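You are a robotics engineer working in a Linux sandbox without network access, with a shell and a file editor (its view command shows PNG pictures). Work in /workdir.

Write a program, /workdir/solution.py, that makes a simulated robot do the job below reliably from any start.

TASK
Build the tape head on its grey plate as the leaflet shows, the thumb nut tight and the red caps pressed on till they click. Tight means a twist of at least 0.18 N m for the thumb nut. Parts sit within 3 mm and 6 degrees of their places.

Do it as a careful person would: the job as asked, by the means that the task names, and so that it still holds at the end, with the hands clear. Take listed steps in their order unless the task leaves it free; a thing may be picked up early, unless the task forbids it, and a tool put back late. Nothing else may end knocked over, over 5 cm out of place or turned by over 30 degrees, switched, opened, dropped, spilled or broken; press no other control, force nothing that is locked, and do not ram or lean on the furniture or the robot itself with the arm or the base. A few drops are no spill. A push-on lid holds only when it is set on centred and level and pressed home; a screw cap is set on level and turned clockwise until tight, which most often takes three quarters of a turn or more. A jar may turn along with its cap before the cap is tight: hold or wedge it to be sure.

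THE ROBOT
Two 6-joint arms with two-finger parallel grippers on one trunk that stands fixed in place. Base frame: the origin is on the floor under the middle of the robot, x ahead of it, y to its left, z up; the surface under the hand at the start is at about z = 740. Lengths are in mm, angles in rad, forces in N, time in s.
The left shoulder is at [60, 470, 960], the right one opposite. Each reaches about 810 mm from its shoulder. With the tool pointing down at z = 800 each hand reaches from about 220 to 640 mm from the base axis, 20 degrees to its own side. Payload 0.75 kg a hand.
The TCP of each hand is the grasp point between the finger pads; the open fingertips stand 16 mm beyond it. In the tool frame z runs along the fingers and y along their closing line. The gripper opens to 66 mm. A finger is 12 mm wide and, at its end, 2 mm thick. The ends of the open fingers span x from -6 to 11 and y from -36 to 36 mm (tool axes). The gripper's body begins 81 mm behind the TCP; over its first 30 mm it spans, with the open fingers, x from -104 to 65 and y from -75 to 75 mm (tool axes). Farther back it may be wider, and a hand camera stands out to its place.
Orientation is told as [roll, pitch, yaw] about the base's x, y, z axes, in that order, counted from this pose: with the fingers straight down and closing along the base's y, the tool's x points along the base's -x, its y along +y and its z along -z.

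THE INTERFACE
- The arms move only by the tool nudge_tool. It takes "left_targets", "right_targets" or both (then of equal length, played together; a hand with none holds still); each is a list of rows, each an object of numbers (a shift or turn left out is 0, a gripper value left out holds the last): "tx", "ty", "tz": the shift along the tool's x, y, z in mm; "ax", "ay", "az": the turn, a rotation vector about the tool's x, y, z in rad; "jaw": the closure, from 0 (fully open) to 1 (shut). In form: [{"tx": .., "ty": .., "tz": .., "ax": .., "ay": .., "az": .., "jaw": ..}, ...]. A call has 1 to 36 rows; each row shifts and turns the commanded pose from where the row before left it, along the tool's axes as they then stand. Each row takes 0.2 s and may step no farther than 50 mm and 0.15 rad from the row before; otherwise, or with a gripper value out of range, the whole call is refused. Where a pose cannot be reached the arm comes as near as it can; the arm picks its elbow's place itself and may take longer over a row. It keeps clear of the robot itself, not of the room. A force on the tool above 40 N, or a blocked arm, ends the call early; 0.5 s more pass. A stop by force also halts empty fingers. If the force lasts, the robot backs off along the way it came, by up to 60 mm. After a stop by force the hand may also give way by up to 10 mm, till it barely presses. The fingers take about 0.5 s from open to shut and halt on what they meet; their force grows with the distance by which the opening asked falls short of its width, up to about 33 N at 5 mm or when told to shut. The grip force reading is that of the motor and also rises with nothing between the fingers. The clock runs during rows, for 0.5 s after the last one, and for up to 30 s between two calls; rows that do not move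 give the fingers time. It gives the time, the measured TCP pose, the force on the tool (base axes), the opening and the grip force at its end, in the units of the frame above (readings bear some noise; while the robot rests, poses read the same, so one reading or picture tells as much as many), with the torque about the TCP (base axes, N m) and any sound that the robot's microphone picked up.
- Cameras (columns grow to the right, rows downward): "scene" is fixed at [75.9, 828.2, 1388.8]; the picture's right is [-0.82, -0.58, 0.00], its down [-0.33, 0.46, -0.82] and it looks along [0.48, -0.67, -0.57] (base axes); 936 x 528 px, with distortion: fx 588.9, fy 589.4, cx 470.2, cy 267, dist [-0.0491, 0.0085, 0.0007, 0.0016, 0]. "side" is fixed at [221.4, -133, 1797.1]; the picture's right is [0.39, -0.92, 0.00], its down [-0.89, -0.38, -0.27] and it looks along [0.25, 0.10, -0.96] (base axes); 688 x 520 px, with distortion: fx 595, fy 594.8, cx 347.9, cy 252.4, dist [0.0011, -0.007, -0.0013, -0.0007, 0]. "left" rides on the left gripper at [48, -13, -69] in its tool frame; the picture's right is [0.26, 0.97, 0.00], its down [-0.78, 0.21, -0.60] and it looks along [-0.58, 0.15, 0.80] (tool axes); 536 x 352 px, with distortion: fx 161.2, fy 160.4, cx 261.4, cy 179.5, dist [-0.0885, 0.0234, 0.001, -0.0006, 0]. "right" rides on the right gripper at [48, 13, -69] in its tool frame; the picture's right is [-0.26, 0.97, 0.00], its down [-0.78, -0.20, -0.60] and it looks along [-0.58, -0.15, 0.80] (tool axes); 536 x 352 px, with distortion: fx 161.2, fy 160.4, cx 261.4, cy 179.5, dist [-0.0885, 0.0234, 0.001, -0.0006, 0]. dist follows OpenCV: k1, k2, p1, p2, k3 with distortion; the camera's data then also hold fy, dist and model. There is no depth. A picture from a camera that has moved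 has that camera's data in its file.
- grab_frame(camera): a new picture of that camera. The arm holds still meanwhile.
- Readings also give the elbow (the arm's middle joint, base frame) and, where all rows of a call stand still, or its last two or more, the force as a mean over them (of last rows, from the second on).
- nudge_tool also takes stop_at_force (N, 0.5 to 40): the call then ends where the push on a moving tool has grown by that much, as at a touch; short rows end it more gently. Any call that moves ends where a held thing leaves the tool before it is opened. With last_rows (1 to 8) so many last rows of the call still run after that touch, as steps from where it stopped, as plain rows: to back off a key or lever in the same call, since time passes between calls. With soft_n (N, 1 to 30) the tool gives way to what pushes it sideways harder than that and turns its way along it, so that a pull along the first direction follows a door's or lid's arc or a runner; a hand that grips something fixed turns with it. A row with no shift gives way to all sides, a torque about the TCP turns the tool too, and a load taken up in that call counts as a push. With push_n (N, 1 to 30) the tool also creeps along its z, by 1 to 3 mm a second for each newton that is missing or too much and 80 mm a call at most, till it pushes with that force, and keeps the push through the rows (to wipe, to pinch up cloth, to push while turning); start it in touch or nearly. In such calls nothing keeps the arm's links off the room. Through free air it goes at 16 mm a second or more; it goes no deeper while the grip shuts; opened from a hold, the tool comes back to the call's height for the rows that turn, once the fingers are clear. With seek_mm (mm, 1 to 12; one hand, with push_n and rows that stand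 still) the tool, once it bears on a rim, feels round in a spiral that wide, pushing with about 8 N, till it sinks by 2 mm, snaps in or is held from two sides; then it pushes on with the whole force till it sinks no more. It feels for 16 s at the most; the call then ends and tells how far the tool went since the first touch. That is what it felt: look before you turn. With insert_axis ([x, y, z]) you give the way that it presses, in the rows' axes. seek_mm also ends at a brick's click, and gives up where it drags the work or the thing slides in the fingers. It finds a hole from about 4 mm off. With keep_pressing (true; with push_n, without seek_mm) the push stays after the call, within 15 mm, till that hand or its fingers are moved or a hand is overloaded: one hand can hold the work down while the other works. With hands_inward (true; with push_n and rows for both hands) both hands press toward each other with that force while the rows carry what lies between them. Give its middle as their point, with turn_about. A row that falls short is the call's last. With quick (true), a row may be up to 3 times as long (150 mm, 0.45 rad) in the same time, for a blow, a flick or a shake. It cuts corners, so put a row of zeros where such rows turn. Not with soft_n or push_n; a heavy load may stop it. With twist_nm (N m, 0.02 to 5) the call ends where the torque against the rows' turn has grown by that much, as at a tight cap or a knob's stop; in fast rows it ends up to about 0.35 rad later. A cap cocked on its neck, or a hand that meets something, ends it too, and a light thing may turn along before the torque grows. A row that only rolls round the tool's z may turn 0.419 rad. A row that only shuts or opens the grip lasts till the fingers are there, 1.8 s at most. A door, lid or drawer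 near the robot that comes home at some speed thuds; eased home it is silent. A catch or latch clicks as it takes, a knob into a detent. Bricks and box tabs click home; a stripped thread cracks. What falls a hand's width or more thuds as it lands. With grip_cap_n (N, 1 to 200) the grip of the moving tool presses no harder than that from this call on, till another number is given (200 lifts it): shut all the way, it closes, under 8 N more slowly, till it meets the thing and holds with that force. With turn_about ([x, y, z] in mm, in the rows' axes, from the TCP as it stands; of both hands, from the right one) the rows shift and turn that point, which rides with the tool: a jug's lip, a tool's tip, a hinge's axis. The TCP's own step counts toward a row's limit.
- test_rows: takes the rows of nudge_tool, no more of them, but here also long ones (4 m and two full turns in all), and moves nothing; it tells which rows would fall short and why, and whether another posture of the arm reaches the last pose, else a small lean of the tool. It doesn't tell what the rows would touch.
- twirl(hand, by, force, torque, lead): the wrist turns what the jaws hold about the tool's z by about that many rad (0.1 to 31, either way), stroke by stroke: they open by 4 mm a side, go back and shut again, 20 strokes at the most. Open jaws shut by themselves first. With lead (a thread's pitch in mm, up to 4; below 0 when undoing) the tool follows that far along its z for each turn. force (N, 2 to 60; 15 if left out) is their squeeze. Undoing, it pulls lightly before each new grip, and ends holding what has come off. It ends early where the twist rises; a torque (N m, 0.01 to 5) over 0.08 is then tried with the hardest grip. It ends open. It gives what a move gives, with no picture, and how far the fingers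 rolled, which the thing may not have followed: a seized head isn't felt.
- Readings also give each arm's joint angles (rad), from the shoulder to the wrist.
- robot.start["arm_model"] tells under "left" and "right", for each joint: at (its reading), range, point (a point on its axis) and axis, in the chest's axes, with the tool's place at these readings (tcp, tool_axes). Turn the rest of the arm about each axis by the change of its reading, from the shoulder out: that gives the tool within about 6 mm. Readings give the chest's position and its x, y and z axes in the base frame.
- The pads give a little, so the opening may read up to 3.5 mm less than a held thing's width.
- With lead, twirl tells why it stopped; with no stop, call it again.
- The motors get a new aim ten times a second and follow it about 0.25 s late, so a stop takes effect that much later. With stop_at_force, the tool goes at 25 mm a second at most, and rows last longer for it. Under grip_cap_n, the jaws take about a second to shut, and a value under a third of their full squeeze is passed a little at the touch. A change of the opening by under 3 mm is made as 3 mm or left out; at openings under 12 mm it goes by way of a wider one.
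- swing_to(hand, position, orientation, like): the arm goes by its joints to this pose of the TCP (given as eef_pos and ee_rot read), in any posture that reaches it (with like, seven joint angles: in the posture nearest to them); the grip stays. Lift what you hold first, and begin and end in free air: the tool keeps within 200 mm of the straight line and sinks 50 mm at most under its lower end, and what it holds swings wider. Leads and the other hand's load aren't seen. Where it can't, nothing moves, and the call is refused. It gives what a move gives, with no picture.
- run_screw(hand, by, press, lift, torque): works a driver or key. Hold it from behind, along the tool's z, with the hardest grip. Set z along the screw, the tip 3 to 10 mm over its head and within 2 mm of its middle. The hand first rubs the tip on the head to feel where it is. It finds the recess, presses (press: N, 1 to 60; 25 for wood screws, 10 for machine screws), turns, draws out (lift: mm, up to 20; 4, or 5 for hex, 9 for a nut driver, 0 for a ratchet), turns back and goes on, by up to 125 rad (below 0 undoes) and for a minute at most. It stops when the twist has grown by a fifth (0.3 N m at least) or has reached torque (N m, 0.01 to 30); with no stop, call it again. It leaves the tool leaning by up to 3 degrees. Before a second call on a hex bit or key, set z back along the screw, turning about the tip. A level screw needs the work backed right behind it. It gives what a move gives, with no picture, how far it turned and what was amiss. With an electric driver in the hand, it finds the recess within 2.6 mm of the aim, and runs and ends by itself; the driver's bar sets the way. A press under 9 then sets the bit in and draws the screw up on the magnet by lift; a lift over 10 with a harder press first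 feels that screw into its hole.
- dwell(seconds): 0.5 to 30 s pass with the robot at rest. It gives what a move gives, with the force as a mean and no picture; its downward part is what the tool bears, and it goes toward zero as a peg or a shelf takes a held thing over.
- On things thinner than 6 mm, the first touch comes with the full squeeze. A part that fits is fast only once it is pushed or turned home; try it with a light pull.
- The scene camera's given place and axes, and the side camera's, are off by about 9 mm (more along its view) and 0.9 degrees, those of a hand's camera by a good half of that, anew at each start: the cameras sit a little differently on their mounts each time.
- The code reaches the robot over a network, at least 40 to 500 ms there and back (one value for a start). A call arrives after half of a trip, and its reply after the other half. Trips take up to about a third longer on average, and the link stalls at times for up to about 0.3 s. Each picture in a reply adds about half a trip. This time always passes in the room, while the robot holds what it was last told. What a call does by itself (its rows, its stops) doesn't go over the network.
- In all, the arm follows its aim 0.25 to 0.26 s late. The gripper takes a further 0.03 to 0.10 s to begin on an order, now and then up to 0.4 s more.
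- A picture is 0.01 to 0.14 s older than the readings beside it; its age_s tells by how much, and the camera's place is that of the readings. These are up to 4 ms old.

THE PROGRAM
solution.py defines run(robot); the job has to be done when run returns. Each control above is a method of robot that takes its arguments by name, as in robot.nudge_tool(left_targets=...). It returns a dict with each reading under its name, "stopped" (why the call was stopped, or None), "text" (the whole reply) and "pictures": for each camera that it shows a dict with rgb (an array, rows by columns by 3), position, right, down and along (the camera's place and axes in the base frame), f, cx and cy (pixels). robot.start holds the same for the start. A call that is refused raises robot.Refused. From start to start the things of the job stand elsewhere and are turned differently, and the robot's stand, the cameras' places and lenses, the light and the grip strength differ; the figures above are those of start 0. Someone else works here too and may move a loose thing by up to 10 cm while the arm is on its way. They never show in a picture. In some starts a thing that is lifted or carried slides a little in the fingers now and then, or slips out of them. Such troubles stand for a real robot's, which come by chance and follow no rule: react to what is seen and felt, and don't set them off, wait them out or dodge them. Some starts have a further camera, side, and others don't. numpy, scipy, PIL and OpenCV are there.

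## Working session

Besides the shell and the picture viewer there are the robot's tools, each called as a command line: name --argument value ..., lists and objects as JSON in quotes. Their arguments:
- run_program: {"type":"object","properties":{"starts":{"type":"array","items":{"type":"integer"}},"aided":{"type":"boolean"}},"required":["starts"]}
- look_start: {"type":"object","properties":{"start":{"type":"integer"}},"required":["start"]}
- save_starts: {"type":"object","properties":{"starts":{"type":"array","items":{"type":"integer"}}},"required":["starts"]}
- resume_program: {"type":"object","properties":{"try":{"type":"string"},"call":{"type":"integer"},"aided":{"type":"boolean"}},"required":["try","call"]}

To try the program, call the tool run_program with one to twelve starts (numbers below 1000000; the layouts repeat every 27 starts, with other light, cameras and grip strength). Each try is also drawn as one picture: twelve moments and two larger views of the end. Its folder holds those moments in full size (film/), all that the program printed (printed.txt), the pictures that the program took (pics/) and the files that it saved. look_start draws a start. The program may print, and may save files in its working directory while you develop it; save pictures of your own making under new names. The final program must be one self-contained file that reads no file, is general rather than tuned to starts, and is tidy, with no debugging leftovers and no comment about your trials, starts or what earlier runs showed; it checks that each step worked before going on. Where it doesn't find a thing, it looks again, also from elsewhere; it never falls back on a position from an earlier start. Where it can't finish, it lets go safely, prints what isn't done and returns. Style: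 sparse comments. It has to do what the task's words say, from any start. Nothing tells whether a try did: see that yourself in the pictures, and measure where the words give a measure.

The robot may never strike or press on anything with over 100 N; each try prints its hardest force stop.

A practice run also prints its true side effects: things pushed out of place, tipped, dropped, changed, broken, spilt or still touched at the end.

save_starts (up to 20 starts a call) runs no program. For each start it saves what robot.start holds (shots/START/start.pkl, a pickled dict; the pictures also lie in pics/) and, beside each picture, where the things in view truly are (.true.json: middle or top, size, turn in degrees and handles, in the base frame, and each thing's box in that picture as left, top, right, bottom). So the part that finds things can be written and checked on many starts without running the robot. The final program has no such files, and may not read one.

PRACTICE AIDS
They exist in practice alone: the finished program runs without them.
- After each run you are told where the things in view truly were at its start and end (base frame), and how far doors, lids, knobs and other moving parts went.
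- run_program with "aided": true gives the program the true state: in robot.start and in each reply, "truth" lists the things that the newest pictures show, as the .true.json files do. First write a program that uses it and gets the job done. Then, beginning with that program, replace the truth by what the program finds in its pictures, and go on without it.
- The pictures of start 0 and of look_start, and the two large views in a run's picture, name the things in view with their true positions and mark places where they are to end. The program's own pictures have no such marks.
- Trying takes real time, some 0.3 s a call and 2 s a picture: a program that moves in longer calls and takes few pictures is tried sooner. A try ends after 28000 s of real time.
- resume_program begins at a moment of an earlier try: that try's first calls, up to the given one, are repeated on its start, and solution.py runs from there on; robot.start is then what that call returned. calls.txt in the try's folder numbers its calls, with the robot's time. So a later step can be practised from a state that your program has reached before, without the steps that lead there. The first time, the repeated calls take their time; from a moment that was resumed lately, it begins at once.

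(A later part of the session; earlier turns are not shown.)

```bash
cd /workdir; cat src/c_view.py src/d_world.py
```

```text
# ---------------------------------------------------------------- pictures

class View:
    """One picture of a hand camera, with its colours sorted into tints."""

    def __init__(self, picture):
        self.lens = [picture[key] for key in ('f', 'fy', 'cx', 'cy')] + list(picture['dist'][:4])
        self.rgb = cv2.GaussianBlur(np.asarray(picture['rgb'], np.float32), (0, 0), 0.6)
        self.rows, self.columns = self.rgb.shape[:2]
        some = self.rgb[::3, ::3].reshape(-1, 3)
        most, least = some.max(1), some.min(1)
        neutral = some[(most > 70) & (most < 245) & (least > 0.7 * most)]
        cast = np.median(neutral / neutral.mean(1, keepdims=True), 0) if len(neutral) > 200 else 1
        hue, saturation, value = cv2.split(cv2.cvtColor(self.rgb / np.float32(cast), cv2.COLOR_RGB2HSV))
        green = (hue > 130) & (hue < 195)
        bench = green & (saturation > 0.4) & (value > 40)
        value = value / (np.percentile(value[bench], 60) if bench.sum() > 500 else 125)
        colour, warm = (saturation - 0.3) * value, (hue + 30) % 360 - 30
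        bench = green & (colour > 0.07)
        dull = ~bench & (colour < 0.1)
        yellow = (warm > 30) & (warm < 110) & (saturation > 0.1) & (value > 0.45)
        masks = {'bench': bench, 'grey': dull, 'dark': dull & (value < 0.85), 'pale': dull & (value > 0.55),
                 'red': (warm < 12) & (saturation > 0.3) & (value > 0.3),
                 'brown': (warm > 5) & (warm < 50) & (saturation > 0.2) & (value > 0.2),
                 'blue': (hue > 200) & (hue < 250) & (saturation > 0.4) & (value > 0.4),
                 'yellow': yellow, 'felt': yellow | dull & (value < 0.5), 'finger': dull & (value < 0.6)}
        self.tints = {name: cv2.GaussianBlur(mask.astype(np.float32), (0, 0), 0.7) for name, mask in masks.items()}

    def pixels(self, points):
        fx, fy, cx, cy, k1, k2, p1, p2 = self.lens
        depth = np.maximum(points[..., Z], 1e-3)
        x, y = np.clip(points[..., X] / depth, -5, 5), np.clip(points[..., Y] / depth, -5, 5)
        r2 = x * x + y * y
        k = 1 + k1 * r2 + k2 * r2 * r2
        return np.stack([fx * (x * k + 2 * p1 * x * y + p2 * (r2 + 2 * x * x)) + cx,
                         fy * (y * k + p1 * (r2 + 2 * y * y) + 2 * p2 * x * y) + cy], -1)

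    def shows(self, pixels):
        u, v = pixels[..., 0], pixels[..., 1]
        return (u > 5) & (u < self.columns - 6) & (v > 5) & (v < self.rows - 6)

    @staticmethod
    def sample(image, pixels, method=cv2.INTER_LINEAR):
        return cv2.remap(image, pixels.astype(np.float32), None, method, borderMode=cv2.BORDER_REPLICATE)

    def across(self, image, pixels, normals, reach):
        """Profiles of the image across an edge, from inside to outside in half pixels."""
        steps = np.arange(-int(2 * reach), int(2 * reach) + 1) / 2
        middle = pixels[:, None] + steps[:, None] * normals[:, None]
        beside = (normals[:, ::-1] * (1, -1))[:, None]
        return steps, sum(self.sample(image, middle + k * beside, cv2.INTER_CUBIC) for k in (-1, 0, 1)) / 3


def peak(steps, strength, reach):
    """The place and height of the best peak within reach in each profile."""
    window = np.exp(-0.5 * (steps / reach[:, None]) ** 2) * (np.abs(steps) <= reach[:, None])
    rows, best = np.arange(len(strength)), np.clip(np.argmax(strength * window, 1), 1, len(steps) - 2)
    a, b, c = (strength[rows, best + k] for k in (-1, 0, 1))
    between = np.clip(0.5 * (a - c) / np.minimum(a - 2 * b + c, -1e-6), -1, 1)
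    return steps[best] + between / 2, np.where((b >= a) & (b >= c), b, 0)


class Track:
    """The edges of one body in one view, and how they pull on its pose before the camera."""

    def __init__(self, view, body, slope):
        self.view, self.body, self.slope = view, body, slope
        self.count, self.match, self.size = 0, 0.0, 0.0

    def select(self, pose, blinds, framed=True):
        """Picks the edge points in sight; blinds are (pose, solids, margin) of what may hide them."""
        solids, eye = self.body.kind.solids, inv(pose)[:3, 3]
        edges = [np.broadcast_arrays(*edge) for solid in solids for edge in solid.outline(eye)]
        points, tangents, outward = (np.vstack(part) for part in zip(*edges))
        if not self.body.parent:
            points[:, Z] = np.maximum(points[:, Z], MAT)
        seen = carry(pose, points)
        keep = np.nonzero(self.view.shows(self.view.pixels(seen)) & (seen[:, Z] > 20) | (not framed))[0]
        for solid in solids:
            keep = keep[~solid.hides(points[keep], eye, -0.15)]
        for other, hiders, margin in blinds:
            back = inv(other)
            for solid in hiders:
                keep = keep[~solid.hides(carry(back, seen[keep]), back[:3, 3], margin)]
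        self.points, self.tangents, self.outward = points[keep], tangents[keep], outward[keep]
        beyond = self.points + 0.8 * self.outward
        self.rim = ~np.any([solid.hides(2 * beyond - eye, eye, -0.15) for solid in solids], 0)
        self.count = len(keep)

    def project(self, pose):
        seen = carry(pose, self.points)
        pixels = self.view.pixels(seen)
        rates = np.stack([self.view.pixels(seen + step) - pixels for step in np.eye(3) * 0.01], 2) * 100
        along, out = (np.einsum('nij,nj->ni', rates, v @ pose[:3, :3].T) for v in (self.tangents, self.outward))
        normals = along[:, ::-1] * (1, -1) / (norm(along)[:, None] + 1e-9)
        normals *= np.where(np.sum(normals * out, 1) < 0, -1, 1)[:, None]
        pull = np.einsum('nij,ni->nj', rates, normals)
        return pixels, normals, np.hstack([pull, np.cross(seen, pull) / 1000]), np.minimum(norm(along), 1.2)

    def measure(self, pose, doubt, widest, narrowing):
        """Normal equations for a change of pose. Far edges are sought by tint, near ones by contrast."""
        view, tint = self.view, self.body.kind.tint
        pixels, normals, rows, spacing = self.project(pose)
        spread = np.sqrt(np.maximum(np.sum(rows @ doubt * rows, 1), 0))
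        reach = np.maximum(np.minimum(2.5 * spread + 1.5, widest) * narrowing, 1.5)
        steps, mask = view.across(view.tints[tint], pixels, normals, reach.max() + 2.5)
        miss, height = peak(steps, -np.gradient(mask, axis=1), reach)
        trust = (self.rim & (height > 0.07)) * 1.0
        near = np.nonzero(reach < 3)[0]
        if len(near):
            steps, colours = view.across(view.rgb, pixels[near], normals[near], 5)
            slope = 2 * np.gradient(colours, axis=1)
            on_bench, green = peak(steps, slope @ ((0, 1, -1) if tint == 'blue' else (-1, 1, 0)), reach[near])
            anywhere, contrast = peak(steps, norm(slope), reach[near])
            outside = view.sample(view.tints['bench'], (pixels[near] + (on_bench[:, None] + 2) * normals[near])[None])[0]
            clear = self.rim[near] & (outside > 0.5) & (green > 10)
            miss[near] = np.where(clear, on_bench, anywhere)
            trust[near] = np.where(clear, 1, 0.6 * (contrast > 12))
        scale = np.maximum(0.35, reach / 4)
        weight = trust * spacing / 4 / (scale ** 2 + miss ** 2)
        self.pixels, self.good = pixels, (trust > 0) & (np.abs(miss) < 0.8)
        inside = view.sample(view.tints[tint], (pixels - 1.5 * normals)[None])[0] > 0.4
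        self.size = spacing[self.rim].sum()
        self.match = np.sum((self.good & inside)[self.rim] * spacing[self.rim]) / max(self.size, 1e-6)
        return rows.T @ (weight[:, None] * rows), rows.T @ (weight * miss)


# ---------------------------------------------------------------- where things are

STANDING = np.array([1, 1, 0.02, 0.05, 0.05, 0.05])


class Body:
    """A thing that stands on the bench, or rides on a parent: the plate or an arm."""

    def __init__(self, kind, slots, parent=None):
        self.kind, self.slots, self.parent, self.base = kind, slots, parent, np.eye(4)

    def pose_at(self, state):
        pose = self.base @ change(state[self.slots])
        return self.parent.pose_at(state) @ pose if self.parent else pose

    def all_slots(self):
        return np.r_[self.slots, self.parent.slots] if self.parent else self.slots


class World:
    """One Kalman filter over the errors of both arms and the poses of all bodies."""

    def __init__(self):
        self.state, self.cover, self.bodies = np.zeros(0), np.zeros((0, 0)), []
        self.unused = []

    def new_slots(self, sigmas):
        slots = len(self.state) + np.arange(len(sigmas))
        self.state, self.cover = np.pad(self.state, (0, len(sigmas))), np.pad(self.cover, (0, len(sigmas)))
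        self.loosen(slots, sigmas)
        return slots

    def loosen(self, slots, sigmas, keep=1.0):
        self.state[slots] *= keep
        self.cover[slots] *= keep
        self.cover[:, slots] *= keep
        self.cover[slots, slots] += np.square(sigmas)

    def pose(self, thing):
        return thing.pose_at(self.state)

    def put(self, body, pose, sigmas, parent=None):
        body.parent, body.base = parent, inv(self.pose(parent)) @ pose if parent else pose
        self.loosen(body.slots, sigmas, keep=0.0)

    def add(self, kind, pose, sigmas):
        body = Body(kind, self.unused.pop() if self.unused else self.new_slots(np.zeros(6)))
        self.put(body, pose, sigmas)
        self.bodies.append(body)
        return body

    def remove(self, body):
        self.bodies.remove(body)
        self.unused.append(body.slots)

    def is_free(self, kind, pose):
        core = carry(pose, kind.skin * 0.7 + (0, 0, 3))
        return all(solid.gap(carry(inv(self.pose(body)), core)).min() > 0 for body in self.bodies for solid in body.kind.solids)

    def blinds(self, arm, state, body=None):
        """What stands before or near a body as the camera sees it, in the camera's frame."""
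        back = inv(arm.camera_at(state))
        out = [(back @ arm.pose_at(state), arm.wedges + arm.loops, 0.8)]
        aim = (back @ body.pose_at(state))[:3, 3] if body else None
        for other in self.bodies:
            pose = back @ other.pose_at(state)
            if body:
                spans = sum((b.kind.radius + b.kind.height) / norm(c) for b, c in ((body, aim), (other, pose[:3, 3])))
                if other is body or norm(aim / norm(aim) - pose[:3, 3] / norm(pose[:3, 3])) > spans:
                    continue
            out.append((pose, other.kind.solids, 0.8 if other.parent is arm else 0.4))
        return out

    def fit(self, view, arm, bodies, cover=None, widest=24):
        """The state, its covariance and the tracks that the view would give; nothing is kept."""
        cover = self.cover if cover is None else cover
        state, known = self.state.copy(), np.linalg.inv(cover)
        camera = arm.camera_at(state)
        own = slopes(arm.camera_at, state, arm.slots, camera)
        tracks = [Track(view, body, slopes(body.pose_at, state, body.all_slots(), camera) - own) for body in bodies]
        for step, narrowing in enumerate((1, 0.75, 0.55, 0.4, 0.28, 0.2, 0.13, 0.09, 0.06, 0.06)):
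            back, weight, pull = inv(arm.camera_at(state)), known.copy(), known @ (self.state - state)
            for track in tracks:
                pose = back @ track.body.pose_at(state)
                if step == 0 or norm(pose[:3, 3] - track.chosen_at) > 3:
                    track.select(pose, self.blinds(arm, state, track.body) if track.body is not arm.jaws else [])
                    track.chosen_at = pose[:3, 3]
                if track.count >= 6:
                    a, b = track.measure(pose, track.slope @ cover @ track.slope.T, widest, narrowing)
                    weight += track.slope.T @ a @ track.slope
                    pull += track.slope.T @ b
            state = state + np.linalg.solve(weight, pull)
        cover = np.linalg.inv(weight)
        return state, (cover + cover.T) / 2, {track.body: track for track in tracks if track.count >= 6}

    def learn(self, view, arm, bodies):
        """Takes in a view, leaving out the bodies that don't match it, and returns the tracks."""
        state, cover, tracks = self.fit(view, arm, bodies)
        matching = [body for body, track in tracks.items() if track.match > 0.3]
        if any(track.good.sum() > 3 for body, track in tracks.items() if body not in matching):
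            state, cover, again = self.fit(view, arm, matching)
            tracks.update(again)
        self.state, self.cover = state, cover
        return tracks
```

```bash
cd /workdir; cat src/e_arm.py src/f_room.py src/g_plan.py
```

```text
# ---------------------------------------------------------------- the arms

UPPER_ARM, FOREARM, WRIST = 305.86, 300.03, 199.75
FLANGE = shift(WRIST) @ turn(Y, np.pi / 2)
DOWN = turn(Y, np.pi)
JOINT_LOW = np.array([-3.0, -1.5, 0.2, -2.9, 0.15, -2.9])
JOINT_HIGH = np.array([3.0, 1.38, 2.85, 2.9, 2.12, 2.9])
MOUNTS = {'left': (48, -12.6, -69.1, -543.6, -418.4, 1264.0), 'right': (48, 12.6, -69.1, -448.3, -582.4, 1758.8)}
ROW_KEYS = ('tx', 'ty', 'tz', 'ax', 'ay', 'az')


def forward(q):
    """The tool's pose from the shoulder. q: yaw, lean of the upper arm, elbow, roll, wrist, twist."""
    return (turn(Z, q[0]) @ turn(Y, q[1] - np.pi / 2) @ shift(UPPER_ARM) @ turn(Y, q[2]) @ shift(FOREARM)
            @ turn(X, q[3]) @ turn(Y, q[4]) @ turn(X, q[5]) @ FLANGE)


def backward(pose):
    pose = pose @ inv(FLANGE)
    x, y, z = pose[:3, 3]
    elbow = np.arccos(np.clip((x * x + y * y + z * z - UPPER_ARM ** 2 - FOREARM ** 2) / (2 * UPPER_ARM * FOREARM), -1, 1))
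    yaw = np.arctan2(y, x)
    lean = np.arctan2(np.hypot(x, y), z) - np.arctan2(FOREARM * np.sin(elbow), UPPER_ARM + FOREARM * np.cos(elbow))
    rest = inv(turn(Z, yaw) @ turn(Y, lean + elbow - np.pi / 2)) @ pose
    return np.array([yaw, lean, elbow, np.arctan2(rest[1, 0], -rest[2, 0]), np.arccos(np.clip(rest[0, 0], -1, 1)),
                     np.arctan2(rest[0, 1], rest[0, 2])])


def jacobian(q):
    """Shift (mm) and turn (rad) of the tool per rad of each joint, in the base's axes."""
    here = forward(q)
    return slopes(forward, q, range(6), shift(*here[:3, 3])) / np.array([1, 1, 1, 1e3, 1e3, 1e3])[:, None]


def displaced(q, offset):
    """Joints that shift the tool by about offset while the wrist stays as it is."""
    goal, q = forward(q)[:3, 3] + offset, q.copy()
    for _ in range(5):
        rates = jacobian(q)[:3, :3]
        q[:3] += np.linalg.solve(rates.T @ rates + 1500 * np.eye(3), rates.T @ (goal - forward(q)[:3, 3]))
    return q


def weight_levers(q):
    """Roughly the torque (N m) that the arm's own weight puts on each joint."""
    upper, fore = np.sin(q[1]), np.sin(q[1] + q[2])
    hand = fore * np.cos(q[4]) + np.cos(q[1] + q[2]) * np.cos(q[3]) * np.sin(q[4])
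    return np.array([0, 7.5 * upper + 4 * fore + 0.7 * hand, 4 * fore + 0.7 * hand,
                     -0.7 * fore * np.sin(q[3]) * np.sin(q[4]),
                     0.7 * (fore * np.cos(q[3]) * np.cos(q[4]) + np.cos(q[1] + q[2]) * np.sin(q[4])), 0])


class Linkage:
    """An arm's joint readings, and the errors that lie between them and the true pose of its tool."""

    RESIDUE = np.array([0.5, 0.5, 0.5, 2, 2, 2])

    def __init__(self, world, name):
        self.world, self.name = world, name
        self.side = 1 if name == 'left' else -1
        self.shoulder = shift(60, 470 * self.side, 960 - BENCH)
        self.offsets, self.flex, self.stand, self.tip, self.residue, self.mount = groups = [
            world.new_slots(sigmas) for sigmas in ([30] * 6, [0.01, 3, 3, 15, 15, 0.01], [3, 3, 4, 6, 6, 3],
                                                   [1, 0.5, 1, 4, 4, 4], self.RESIDUE, [5, 5, 5, 6, 6, 6])]
        self.slots = np.concatenate(groups)
        self.jaws = Body(None, world.new_slots(np.full(6, 0.01)), self)
        self.looked_from = None

    def read(self, reply):
        """Blends the joint angles with the tool's pose, as both readings bear noise."""
        angles = np.array(reply[self.name + '_joint angles'])[[0, 1, 3, 4, 5, 6]]
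        q = angles * (-self.side, 1, 1, -self.side, 1, -self.side) + (0, 0.1955, -0.1957, 0, -0.0005, 0)
        told = shift(*reply[self.name + '_eef_pos']) @ shift(z=-BENCH)
        told[:3, :3] = Rotation.from_euler('xyz', reply[self.name + '_ee_rot']).as_matrix() @ DOWN[:3, :3]
        self.told = told = inv(self.shoulder) @ told
        here, noise = forward(q), np.array([0.2, 0.2, 0.2, 1e-3, 1e-3, 1e-3])
        miss = np.r_[told[:3, 3] - here[:3, 3], as_six(told @ inv(here))[3:] / 1000] / noise
        rates = jacobian(q) / noise[:, None]
        self.q = q + np.linalg.solve(rates.T @ rates + np.eye(6) / 5e-4 ** 2, rates.T @ miss)
        self.opening = reply[self.name + '_gripper_width']
        self.wedges, self.loops = fingers(self.opening)
        self.jaws.kind = Kind('fingers', 'finger', self.wedges)

    def bend(self, state, q):
        return (state[self.offsets] + state[self.flex] * weight_levers(q)) / 1000

    def pose_at(self, state, q=None):
        q = self.q if q is None else q
        return (self.shoulder @ change(state[self.stand]) @ forward(q + self.bend(state, q))
                @ change(state[self.tip] + state[self.residue]))

    def camera_at(self, state):
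        return self.pose_at(state) @ change(state[self.mount] * (1, 1, 1, 0, 0, 0)) @ change(MOUNTS[self.name]) \
            @ change(state[self.mount] * (0, 0, 0, 1, 1, 1))

    def joints_for(self, pose):
        state = self.world.state
        q = backward(inv(self.shoulder @ change(state[self.stand])) @ pose @ inv(change(state[self.tip] + state[self.residue])))
        return q - self.bend(state, q - self.bend(state, q))

    def age(self):
        """The part of the error that no model explains holds only near where it was seen."""
        here = forward(self.q)
        moved = as_six(inv(self.looked_from) @ here) if self.looked_from is not None else np.zeros(6)
        keep = 0.85 * np.exp(-norm(moved[:3]) / 150 - norm(moved[3:]) / 700)
        self.world.loosen(self.residue, self.RESIDUE * np.sqrt(1 - keep ** 2), keep)
        self.looked_from = here


class Stopped(Exception):
    """A move ended early."""


class Arm(Linkage):
    """Moves a linkage. Its joints are soft, so each is aimed past its goal by its sag and friction."""

    FRICTION = np.array([3, 10, 7, 2, 4, 3]) / 1000
    SAG = np.array([0, 1.7, 1.8, 0, 0, 0]) / 1000
    STIFFNESS = np.array([100, 240, 230, 40, 110, 20.0])

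    def __init__(self, robot, world, name):
        super().__init__(world, name)
        self.robot, self.held = robot, None
        self.trim = np.array([-self.FRICTION, self.FRICTION])
        self.take(robot.start)
        self.aim = self.told

    @property
    def pose(self):
        return self.world.pose(self)

    def take(self, reply):
        self.read(reply)
        self.reply, self.force = reply, np.array(reply[self.name + '_force'])

    def swing(self, q):
        """An absolute move in free air, after which the commanded pose is known again."""
        aim = forward(q - self.SAG * weight_levers(q))
        goal = shift(z=BENCH) @ self.shoulder @ aim
        like = np.insert((q - (0, 0.1955, -0.1957, 0, 0, 0)) * (-self.side, 1, 1, -self.side, 1, -self.side), 2, 0)
        self.take(self.robot.swing_to(
            hand=self.name, position=goal[:3, 3].tolist(), like=like.tolist(),
            orientation=Rotation.from_matrix(goal[:3, :3] @ DOWN[:3, :3]).as_euler('xyz').tolist()))
        self.aim = aim

    def send(self, rows, **options):
        self.take(self.robot.nudge_tool(**{self.name + '_targets': rows}, **options))
        if self.reply['stopped']:
            self.aim = self.told
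            raise Stopped(self.reply['stopped'])

    def follow(self, path, push=0.0, learn=True):
        """Runs through joint positions, a row each, and ends pushing down with push (N)."""
        sense, last, rows = np.zeros(6), self.q, []
        for q in [*path, path[-1]]:
            sense, last = np.clip(sense + (q - last) / 1.5e-3, -1, 1), q
            extra = ((1 - sense) * self.trim[0] + (1 + sense) * self.trim[1]) / 2 - self.SAG * weight_levers(q)
            if push:
                extra = extra - jacobian(q)[Z] / 1000 * push / self.STIFFNESS
            goal, start = forward(q + extra), self.aim
            whole = as_six(inv(start) @ goal)
            count = 1 + int(max(norm(whole[:3]) / 45, norm(whole[3:]) / 140))
            for k in range(count):
                aim = start @ change(whole * (k + 1) / count)
                step = as_six(inv(self.aim) @ aim) / (1, 1, 1, 1e3, 1e3, 1e3)
                rows.append(dict(zip(ROW_KEYS, step.tolist())))
                self.aim = aim
        for first in range(0, len(rows), 36):
            self.send(rows[first:first + 36])
        if learn:
            miss = np.clip(path[-1] - self.q, -0.015, 0.015) * (np.abs(sense) > 0.6)
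            self.trim += miss * np.where(np.array([sense < 0, sense > 0]), 0.8, 0.3)
            band = np.clip((self.trim[1] - self.trim[0]) / 2, 0.3 * self.FRICTION, 2.5 * self.FRICTION)
            lead = np.where(sense > 0, self.trim[1] - band, self.trim[0] + band)
            self.trim = np.array([lead - band, lead + band])

    def slide(self, goal, step=4.0, **options):
        """A straight move of the tool, by step (mm) a row."""
        start = self.pose
        whole = as_six(inv(start) @ goal)
        count = 1 + int(max(norm(whole[:3]), norm(whole[3:]) / 6) / step)
        self.follow([self.joints_for(start @ change(whole * (k + 1) / count)) for k in range(count)], **options)

    def settle(self, goal, within=0.4, tries=4):
        for _ in range(tries):
            miss = goal[:3, 3] - self.pose[:3, 3]
            if norm(miss * (1, 1, 0.5)) < within and norm(as_six(inv(goal) @ self.pose)[3:]) < 15 * within:
                break
            self.slide(goal)

    def roll(self, by, step=0.4, **options):
        """Turns the last joint alone, clockwise as the tool looks."""
        count = 1 + int(abs(by) / step)
        self.aim = self.aim @ turn(Z, by)
        self.send([{'az': by / count}] * count, **options)

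    def twist(self):
        """The torque against a clockwise roll, with the joint's friction in it."""
        return -np.dot(self.reply[self.name + '_moment'], self.told[:3, Z])

    def grip(self, opening, **options):
        self.send([{'jaw': float(np.clip(1 - opening / 66, 0, 1))}], **options)

    def view(self):
        self.age()
        return View(self.robot.grab_frame(camera=self.name)['pictures'][self.name])


# ---------------------------------------------------------------- keeping clear

def stance(place, heading, lean):
    """The tool at a place, turned to a heading and leaning that way about its closing line."""
    return shift(*place) @ turn(Z, heading) @ turn(Y, -lean) @ DOWN


def heading_of(pose):
    return np.arctan2(-pose[0, 1], pose[1, 1])


class Room:
    """The obstacles as they are known now, for one hand with a given opening and load."""

    def __init__(self, world, arm, opening, load=None, ignore=()):
        self.arm, self.load = arm, load
        bodies = [body for body in world.bodies if body not in ignore and not isinstance(body.parent, Arm)]
        self.cloud = np.vstack([carry(world.pose(body), body.kind.skin) for body in bodies] + [[(0, 0, -999)]])
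        self.walls = [(inv(world.pose(body)), solid, 4 * (body.kind is WALL))
                      for body in bodies if body.kind in (WALL, LEAFLET) for solid in body.kind.solids]
        wedges, loops = fingers(round(opening))
        self.solids = [(s, 2.0) for s in wedges] + [(s, 5.0) for s in loops] + [(s, 9.0) for s in HAND]
        self.corners = np.vstack([solid.skin for solid, _ in self.solids])
        self.margins = np.concatenate([[margin] * len(solid.skin) for solid, margin in self.solids])

    def spare(self, tool):
        """The least room (mm) left beyond the margins, up to 25."""
        corners = carry(tool, self.corners)
        rooms = [np.where(self.margins > 2, corners[:, Z] - self.margins, 25)]
        rooms += [solid.gap(carry(back, corners)) - self.margins - extra for back, solid, extra in self.walls]
        near = carry(inv(tool), self.cloud)
        near = near[norm(near - (0, 0, -100)) < 215]
        rooms += [solid.gap(near) - margin for solid, margin in self.solids]
        if self.load:
            kind, pose = self.load
            rooms += [solid.gap(carry(inv(pose), near)) - 4 for solid in kind.solids]
            rooms += [solid.gap(carry(back @ tool @ pose, kind.skin)) - 4 for back, solid, _ in self.walls]
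            rooms.append(carry(tool @ pose, kind.skin)[:, Z] - 4)
        return min(25, np.concatenate(rooms).min())

    def route(self, start, goal):
        """Joint positions from start to goal: up, across and down, as low and direct as is clear."""
        def tool(q):
            return self.arm.pose_at(self.arm.world.state, q)

        a, b, best = tool(start)[:3, 3], tool(goal)[:3, 3], None
        allowed = min(0, self.spare(tool(start)), self.spare(tool(goal))) - 1
        options = itertools.product((0, 20, 45, 75, 110, 160), (0, 45, 100, 170, 250))
        for rise, back in sorted(options, key=lambda option: option[0] + 1.5 * option[1]):
            top = max(a[Z], b[Z]) + rise
            stops = [start, displaced(start, (-back, 0, top - a[Z])), displaced(goal, (-back, 0, top - b[Z])), goal]
            if any(np.any(q < JOINT_LOW) or np.any(q > JOINT_HIGH) for q in stops[1:3]):
                continue
            path, room = [], 25
            for p, r in zip(stops, stops[1:]):
                count = int(np.ceil(np.abs((r - p) * (550, 550, 450, 200, 260, 180)).max() / 20))
                path += [p + (r - p) * (k + 1) / count for k in range(count)]
            for pose in map(tool, path):
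                apart = min(norm(pose[:2, 3] - a[:2]), norm(pose[:2, 3] - b[:2]))
                room = min(room, self.spare(pose) - min(8, apart / 5))
                if best and room <= best[0] or room < -30:
                    break
            else:
                best = room, path + [goal]
            if room >= allowed:
                break
        return best[1] if best and best[0] > allowed - 6 else None

# ---------------------------------------------------------------- choosing how to hold a part

LEANS = (0.0, 0.15, 0.3, 0.45, 0.6, 0.7, 0.8, 0.9)
SPINS = (0.0, *[side * spin for spin in (0.15, 0.3, 0.45, 0.6, 0.8, 1.0, 1.2, 1.45, 1.7, 2.0) for side in (1, -1)])


class Grasp:
    """A way to hold a part; tool is the tool's pose in a frame at the part's foot, facing its heading."""

    def __init__(self, arm, kind, lean, variant):
        self.arm, self.kind, self.lean = arm, kind, lean
        self.across = kind is WIPER and variant < 0
        self.width = 14 if self.across else kind.width
        self.opening = min(66, self.width + 2 * kind.play)
        floor = 3.4 if kind is DISC else 0
        height = max(kind.grip_height, floor + 2 + kind.depth * np.cos(lean) + 5 * np.sin(lean))
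        self.tool = stance((0, kind.aside * variant, height), 0, lean) @ shift(0 if kind is NUT else -2, 0, kind.depth - 16)

    def at(self, place, heading):
        return shift(*place[:3, 3]) @ turn(Z, heading) @ self.tool

    def headings(self, place):
        """Headings to try, each with how far it is turned from the arm's own direction."""
        outward = np.arctan2(*(place[:2, 3] - self.arm.shoulder[:2, 3])[::-1])
        if self.kind is not WIPER:
            return [(outward + spin, spin) for spin in SPINS]
        spin = wrap(np.arctan2(place[1, 0], place[0, 0]) + self.across * np.pi / 2 - outward, np.pi)
        return [(outward + s, s) for s in (spin, spin - np.copysign(np.pi, spin)) if abs(s) < 2.2]

    def best_heading(self, room, place, rises):
        """(cost, heading) for the part at place, and lifted from there by each of the rises."""
        best = np.inf, None
        for heading, spin in self.headings(place):
            cost = 0.6 * spin ** 2 + (self.lean - 0.15) ** 2
            if cost > best[0]:
                continue
            tools = [shift(z=rise) @ self.at(place, heading) for rise in rises]
            q = np.array([self.arm.joints_for(tool) for tool in tools])
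            if np.any(q < JOINT_LOW + (0, 0, 0.22, 0, 0.07, 0)) or np.any(q > JOINT_HIGH - 0.05):
                continue
            cost += 5 * max(0, 0.95 - q[:, 2].min()) ** 2 + 5 * max(0, 0.7 - q[:, 4].min()) ** 2
            if cost < best[0]:
                spare = min(room.spare(tool) for tool in tools)
                if spare > -2:
                    best = min(best, (cost + 1.5 * (max(0, 12 - spare) / 12) ** 2, heading), key=lambda pair: pair[0])
        return best


def grasps(arms, kind, upright=False):
    variants = (1, -1) if kind in (ROLL, WIPER) else (1,)
    return [Grasp(arm, kind, lean, variant) for arm in arms for lean in LEANS[:1 if upright else None] for variant in variants]
```

```bash
cd /workdir; cat src/h_find.py src/j_job.py
```

```text
# ---------------------------------------------------------------- finding things

def grid(xs, ys, step):
    x, y = np.meshgrid(np.arange(*xs, step), np.arange(*ys, step), indexing='ij')
    return np.stack([x, y, 0 * x], -1).astype(float)


class Finder:
    """Looks for things in one view by sliding their outlines over the bench."""

    def __init__(self, world, arm, view):
        self.world, self.arm, self.view = world, arm, view

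    @property
    def back(self):
        return inv(self.arm.camera_at(self.world.state))

    def tint(self, name, points, back):
        seen = carry(back, points)
        pixels = self.view.pixels(seen)
        shown = self.view.shows(pixels) & (seen[..., Z] > 20)
        return self.view.sample(self.view.tints[name], pixels) * shown

    def in_sight(self, points, body=None):
        seen = carry(self.back, points)
        keep = np.nonzero(self.view.shows(self.view.pixels(seen)) & (seen[:, Z] > 20))[0]
        for pose, solids, margin in self.world.blinds(self.arm, self.world.state, body):
            back = inv(pose)
            for solid in solids:
                keep = keep[~solid.hides(carry(back, seen[keep]), back[:3, 3], margin)]
        return np.isin(np.arange(len(points)), keep)

    def probes(self, kind, pose, apart, back):
        """Points just inside and just outside a thing's outline, from its origin."""
        track, eye = Track(self.view, Body(kind, None), None), inv(back)[:3, 3]
        track.select(back @ pose, [], framed=False)
        points = carry(pose, track.points)
        rim = np.nonzero(track.rim & (points[:, Z] < 70))[0]
        rim = rim[::1 + len(rim) // 48]
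        across = np.cross(track.tangents[rim] @ pose[:3, :3].T, points[rim] - eye)
        across *= np.sign(np.sum(across * (track.outward[rim] @ pose[:3, :3].T), 1))[:, None]
        across *= apart / (norm(across)[:, None] + 1e-9)
        return points[rim] - across - pose[:3, 3], points[rim] + across - pose[:3, 3]

    def scan(self, kind, rests, spots, apart):
        """The best poses, with their scores, for a thing that rests in one of the ways at one of the spots."""
        back, found = self.back, []
        for rest in rests:
            marks = spots + carry(rest, kind.mark)
            likely = np.nonzero(self.tint(kind.tint, marks, back) > 0.4)
            places = spots[likely][self.in_sight(marks[likely])]
            cells = np.floor(places[:, :2] / (60 + kind.radius)) @ (1, 1000)
            for cell in np.unique(cells):
                group = places[cells == cell]
                inner, outer = self.probes(kind, shift(*group.mean(0)) @ rest, apart, back)
                if len(inner) < 6:
                    continue
                inner, outer = group[:, None] + inner, group[:, None] + outer
                scores = np.mean(self.tint(kind.tint, inner, back) * (1 - self.tint(kind.tint, outer, back)), 1)
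                scores *= np.minimum(1, 3 * self.tint('bench', outer, back).mean(1) + (group[:, Z] > 0))
                found += [(scores[k], shift(*group[k]) @ rest) for k in np.nonzero(scores > 0.8 * max(0.3, scores.max()))[0]]
        best = []
        for score, pose in sorted(found, key=lambda pair: -pair[0]):
            if len(best) < 4 and all(norm(pose[:3, 3] - other[:3, 3]) > kind.radius for _, other in best):
                best.append((score, pose))
        return best

    def confirm(self, kind, poses, sigmas, least, widest):
        """Fits the edges from each of the poses, and takes the thing into the world if they match."""
        world, best = self.world, None
        body = world.add(kind, poses[0], sigmas)
        for pose in poses:
            world.put(body, pose, sigmas)
            state, cover, tracks = world.fit(self.view, self.arm, [body], widest=widest)
            track = tracks.get(body)
            if track: print('   try', kind.name, pose[:3, 3], '%.0f %.2f' % (track.size, track.match))  #D
            if track and track.match > least and track.size > 8 and (not best or track.good.sum() > best[0]):
                best = track.good.sum(), pose, state, cover
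        if not best:
            return world.remove(body)
        _, body.base, world.state, world.cover = best
        return body

    def wall(self):
        """The wall stands where the green of the bench ends."""
        y = self.arm.pose[Y, 3]
        spots = grid((250, 1100), (y - 500, y + 500), 6)
        ends = np.max(spots[..., X] * (self.tint('bench', spots, self.back) > 0.6), 0)
        if np.count_nonzero(ends) > 40:
            return self.confirm(WALL, [shift(np.percentile(ends[ends > 0], 85), y)], (40, 1, 0.5, 0.05, 0.05, 40), 0.3, 14)

    def plate(self):
        spots = grid((280, 750), (-400, 550), 12)
        for score, pose in self.scan(PLATE, [turn(Z, k * np.pi / 20) for k in range(-10, 10)], spots, 10)[:1]:
            print('   plate', score)  #D
            return self.confirm(PLATE, [pose, pose @ turn(Z, np.pi)], (30, 30, 0.02, 0.05, 0.05, 100), 0.55, 14)

    def leaflet(self):
        spots = grid((350, 850), (-400, 550), 10)
        for score, pose in self.scan(LEAFLET, [turn(Z, k * 0.06) for k in range(-6, 7)], spots, 8)[:1]:
            print('   leaflet', score)  #D
            return self.confirm(LEAFLET, [pose], (20, 20, 2, 3, 10, 60), 0.35, 10)

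    def parts(self, spots):
        """Adds the loose parts that stand at any of the spots and are near enough to be told apart."""
        distance, found = norm(spots - inv(self.back)[:3, 3]), []
        for kind in PARTS:
            near = spots[distance < min(600, 40 * kind.radius)][:30000]
            rests = [turn(Z, k * np.pi / 6) for k in range(6 if kind is WIPER else 1)]
            if len(near):
                found += [(score * kind.radius ** 0.2, score, kind, pose) for score, pose in self.scan(kind, rests, near[None], 2.8)]
        for _, score, kind, pose in sorted(found, key=lambda entry: -entry[0]):
            if score > 0.4 and self.in_sight(carry(pose, kind.mark[None])).all() and self.world.is_free(kind, pose):
                print('   score %.2f' % score, end='')  #D
                self.confirm(kind, [pose], (20, 20, 0.02, 0.05, 0.05, 300 if kind is WIPER else 0.05), 0.55, 5)

# ---------------------------------------------------------------- the job

class Retry(Exception):
    """A step went wrong in a way that a new attempt may mend."""


class Job:
    def __init__(self, robot):
        self.robot, self.world = robot, World()
        self.arms = [Arm(robot, self.world, name) for name in ('left', 'right')]
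        self.sites, self.plate, self.wall, self.front = leaflet_steps(), None, 2000.0, 0.0
        self.active = None

    def place_of(self, site, height=None):
        pose = self.world.pose(self.plate) @ shift(*site.at, site.seat if height is None else height)
        return pose @ turn(Z, np.pi / 2) if site.kind is WIPER else pose

    def loose(self, kind=None):
        return [body for body in self.world.bodies if body.kind in PARTS and not body.parent and kind in (None, body.kind)]

    # ---- seeing

    def look(self, arm):
        view = arm.view()
        return self.world.learn(view, arm, self.world.bodies)

    # ---- moving

    def home(self, arm):
        return stance((270, 400 * arm.side, 230), 0, 0)

    def use(self, arm):
        """Only one arm is over the work at a time."""
        if self.active not in (None, arm):
            other, self.active = self.active, None
            self.travel(other, self.home(other))
            arm.take(other.reply)
        self.active = arm

    def travel(self, arm, goal):
        load = (arm.held.kind, inv(arm.pose) @ self.world.pose(arm.held)) if arm.held else None
        route = Room(self.world, arm, arm.opening, load).route(arm.q, arm.joints_for(goal))
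        if route is None:
            raise Retry('no clear way')
        arm.follow(route)

    def tool_for(self, arm, place, heading):
        """The tool's pose that stands the held part upright at place."""
        return shift(*place[:3, 3]) @ turn(Z, heading) @ inv(self.world.pose(arm.held)) @ arm.pose

    # ---- planning

    def rate(self, options, place, rises, ignore):
        rooms = {}
        for grasp in options:
            key = grasp.arm, grasp.opening
            rooms[key] = rooms.get(key) or Room(self.world, *key, ignore=ignore)
            cost, heading = grasp.best_heading(rooms[key], place, rises)
            if heading is not None:
                yield grasp, (cost, heading)

    def free_spots(self, part):
        plate, radius = self.world.pose(self.plate)[:2, 3], part.kind.radius
        cloud = Room(self.world, self.arms[0], 66, ignore=[part]).cloud
        cloud = cloud[cloud[:, Z] < 60, :2]
        spots = np.array(list(itertools.product(np.arange(self.front + radius + 14, plate[X] + 60, 12),
                                                np.arange(-240, 240, 15.0))))
        room = np.array([norm(cloud - spot).min() for spot in spots]) - radius
        reach = np.max([norm(spots - arm.shoulder[:2, 3]) - 30 * (arm.side < 0) for arm in self.arms], 0)
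        cost = np.where(room > 6, reach + 3 * np.maximum(0, 35 - room) + 3 * np.maximum(0, self.front + radius + 35 - spots[:, X]), np.inf)
        chosen = []
        for k in np.argsort(cost):
            if np.isfinite(cost[k]) and len(chosen) < 8 and all(norm(spots[k] - other) > 35 for other in chosen):
                chosen.append(spots[k])
        return chosen

    def plan(self, part, site):
        """The grasp and heading to pick a part up, and the place and heading to bring it to."""
        kind, here = part.kind, self.world.pose(part)
        lift = site.entry - site.seat
        options = grasps(self.arms, kind)
        picks = dict(self.rate(options, here, (0, 45), [part]))
        fitting = [grasp for grasp in options if kind is not NUT or grasp.lean == 0]
        ends = dict(self.rate(fitting, self.place_of(site), (10 * (kind is ROLL), lift / 2 + 5, lift + 20),
                              [part] + [s.part for s in self.sites if kind is ROLL]))
        plans = [(picks[grasp][0] + ends[grasp][0], grasp, picks[grasp][1], None, ends[grasp][1])
                 for grasp in picks if grasp in ends]
        if min([plan[0] for plan in plans], default=np.inf) > 3:
            for spot, facing in itertools.product(self.free_spots(part), np.arange(4) * np.pi / 4):
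                if kind is not WIPER and facing:
                    continue
                place = shift(*spot) @ turn(Z, facing)
                there = dict(self.rate({*picks, *ends}, place, (0, 45), [part]))
                onward = min([there[grasp][0] + ends[grasp][0] for grasp in ends if grasp in there], default=np.inf)
                plans += [(picks[grasp][0] + there[grasp][0] + onward + 1.5, grasp, picks[grasp][1], place, there[grasp][1])
                          for grasp in picks if grasp in there and np.isfinite(onward)]
        return min(plans, key=lambda plan: plan[0], default=(np.inf,))

    # ---- handling

    def pick(self, part, grasp, heading):
        arm, world = grasp.arm, self.world
        self.use(arm)

        def goal(rise):
            place = world.pose(part)
            facing = heading
            if part.kind is WIPER:
                facing += wrap(np.arctan2(place[1, 0], place[0, 0]) - heading, np.pi / 2)
            return shift(z=rise) @ grasp.at(place, facing)

        arm.grip(grasp.opening)
        self.travel(arm, goal(45))
        world.loosen(part.slots, 2 * STANDING)
        self.look(arm)
        for rise in (20, 8):
            arm.slide(goal(rise))
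        self.look(arm)
        arm.slide(goal(3))
        arm.settle(goal(0), 0.7)
        arm.grip(0)
        if not -5 < arm.opening - grasp.width < 2.5 and part.kind is not GUIDE:
            raise Retry('missed it')
        hold = inv(arm.pose) @ shift(*world.pose(part)[:3, 3]) @ turn(Z, heading_of(arm.pose))
        hold[Y, 3] = (inv(grasp.tool))[Y, 3]
        if grasp.across:
            hold = hold @ turn(Z, -np.pi / 2)
        world.put(part, arm.pose @ hold, (1.5, 0.2, 0.5, 4, 15, 3), arm)
        arm.held = part
        arm.slide(shift(z=20) @ arm.pose)
        self.look(arm)

    def release(self, arm, grasp, pose, sigmas, parent=None, rise=30):
        part, arm.held = arm.held, None
        arm.grip(grasp.opening)
        self.world.put(part, pose, sigmas, parent)
        arm.slide(shift(z=rise) @ arm.pose, step=6)
        return self.look(arm)

    def set_down(self, grasp, place, heading):
        arm, world = grasp.arm, self.world
        heading -= grasp.across * np.pi / 2
        self.travel(arm, shift(z=20) @ self.tool_for(arm, place, heading))
        self.look(arm)
        for rise in (8, 3, 0, -1):
            arm.slide(shift(z=rise) @ self.tool_for(arm, place, heading), learn=rise > 0)
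        self.release(arm, grasp, shift(*world.pose(arm.held)[:2, 3]) @ turn(Z, heading), (2, 2, 0.02, 0.05, 0.05, 30 if grasp.kind is WIPER else 0.05), rise=45)

    def insert(self, grasp, site, heading):
        arm, world, kind = grasp.arm, self.world, site.kind
        part = arm.held
        heading -= grasp.across * np.pi / 2

        def over(height):
            return self.tool_for(arm, self.place_of(site, height), heading)

        def miss(height):
            pose = world.pose(part)
            return np.r_[pose[:3, 3] - self.place_of(site, height)[:3, 3], pose[:2, 2] * 1000]

        self.travel(arm, over(site.entry + 20))
        self.look(arm)
        for rise in (12, 7, 4):
            arm.slide(over(site.entry + rise), step=3)
        self.look(arm)
        arm.settle(over(site.entry + 2))
        print('aligned', miss(site.entry + 2))  #D
        end = site.seat + 8 * (kind is ROLL)
        heights = [h for h in site.entry - np.array([1, 4, 8, 13, 19, 27, 40, 55, 70]) if h > end + 2] + [end, end - 1.5]
        for height in heights:
            arm.slide(over(height), step=3, learn=False)
            print(height, miss(height), arm.force)  #D
            if miss(height)[Z] > 3:
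                break
        if kind is CAP:
            for push in (5, 10, 15, 20, 25, 30):
                arm.follow([arm.joints_for(over(world.pose(part)[Z, 3] - 1))], push=push, learn=False)
                print(push, miss(site.seat), arm.force)  #D
                if 'click' in arm.reply['text']:
                    break
            self.look(arm)
            arm.follow([arm.q], learn=False)
        if kind is NUT:
            self.screw_down(arm, site)
        self.release(arm, grasp, self.place_of(site), (0.2, 0.2, 2, 3, 3, 0.05), self.plate, rise=site.entry - site.seat + 20)
        print('seated', world.state[part.slots])  #D
        site.part = part

    def screw_down(self, arm, site):
        """Runs the nut down in strokes, then turns it slowly till the twist reads high enough."""
        world, nut, idle = self.world, arm.held, []
        arm.follow([arm.q], push=4, learn=False)
        arm.held = None
        world.put(nut, self.place_of(site, world.pose(nut)[Z, 3]), (0.1, 0.1, 1, 1, 1, 0.05), self.plate)
        arm.roll(2.3 - arm.q[5], 0.2)
        for _ in range(16):
            idle.append(arm.twist())
            self.regrip(arm, nut, -2.3)
            try:
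                arm.roll(4.6, 0.2, twist_nm=0.18)
                print('stroke', arm.twist(), arm.pose[:3, 3] - world.pose(nut)[:3, 3], arm.opening, arm.force)  #D
                continue
            except Stopped:
                self.regrip(arm, nut, min(arm.q[5], 1.0))
            twists = []
            for _ in range(14):
                arm.roll(0.06)
                twists.append(arm.twist() - np.median(idle))
                print('check', twists[-1], np.median(idle), arm.opening)  #D
                if len(twists) >= 3 and (min(twists[-3:]) > 0.23 or max(twists[-3:]) < 0.07):
                    break
            if np.median(twists[-3:]) > 0.2:
                arm.held = nut
                return
        raise Retry('the nut does not get tight')

    def regrip(self, arm, nut, twist):
        arm.grip(NUT.width + 16)
        arm.roll(twist - arm.q[5])
        self.world.loosen(nut.slots, (0, 0, 1, 0, 0, 0))
        self.look(arm)
        goal = stance(self.world.pose(nut)[:3, 3] + (0, 0, 15), heading_of(arm.pose), 0)
        arm.slide(goal)
        arm.settle(goal, 0.6)
        print('regrip', arm.pose[:3, 3] - goal[:3, 3], self.world.pose(nut)[Z, 3])  #D
        arm.grip(0)

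    def fill(self, site):
        for _ in range(3):
            plans = [(self.plan(part, site), part) for part in self.loose(site.kind)]
            (cost, grasp, heading, spot, last_heading), part = min(plans, key=lambda pair: pair[0][0])
            print('PLAN', site.kind.name, cost, grasp.arm.name, grasp.lean, grasp.across, heading, None if spot is None else spot[:2, 3], last_heading)  #D
            self.pick(part, grasp, heading)
            if spot is None:
                return self.insert(grasp, site, last_heading)
            self.set_down(grasp, spot, last_heading)
```

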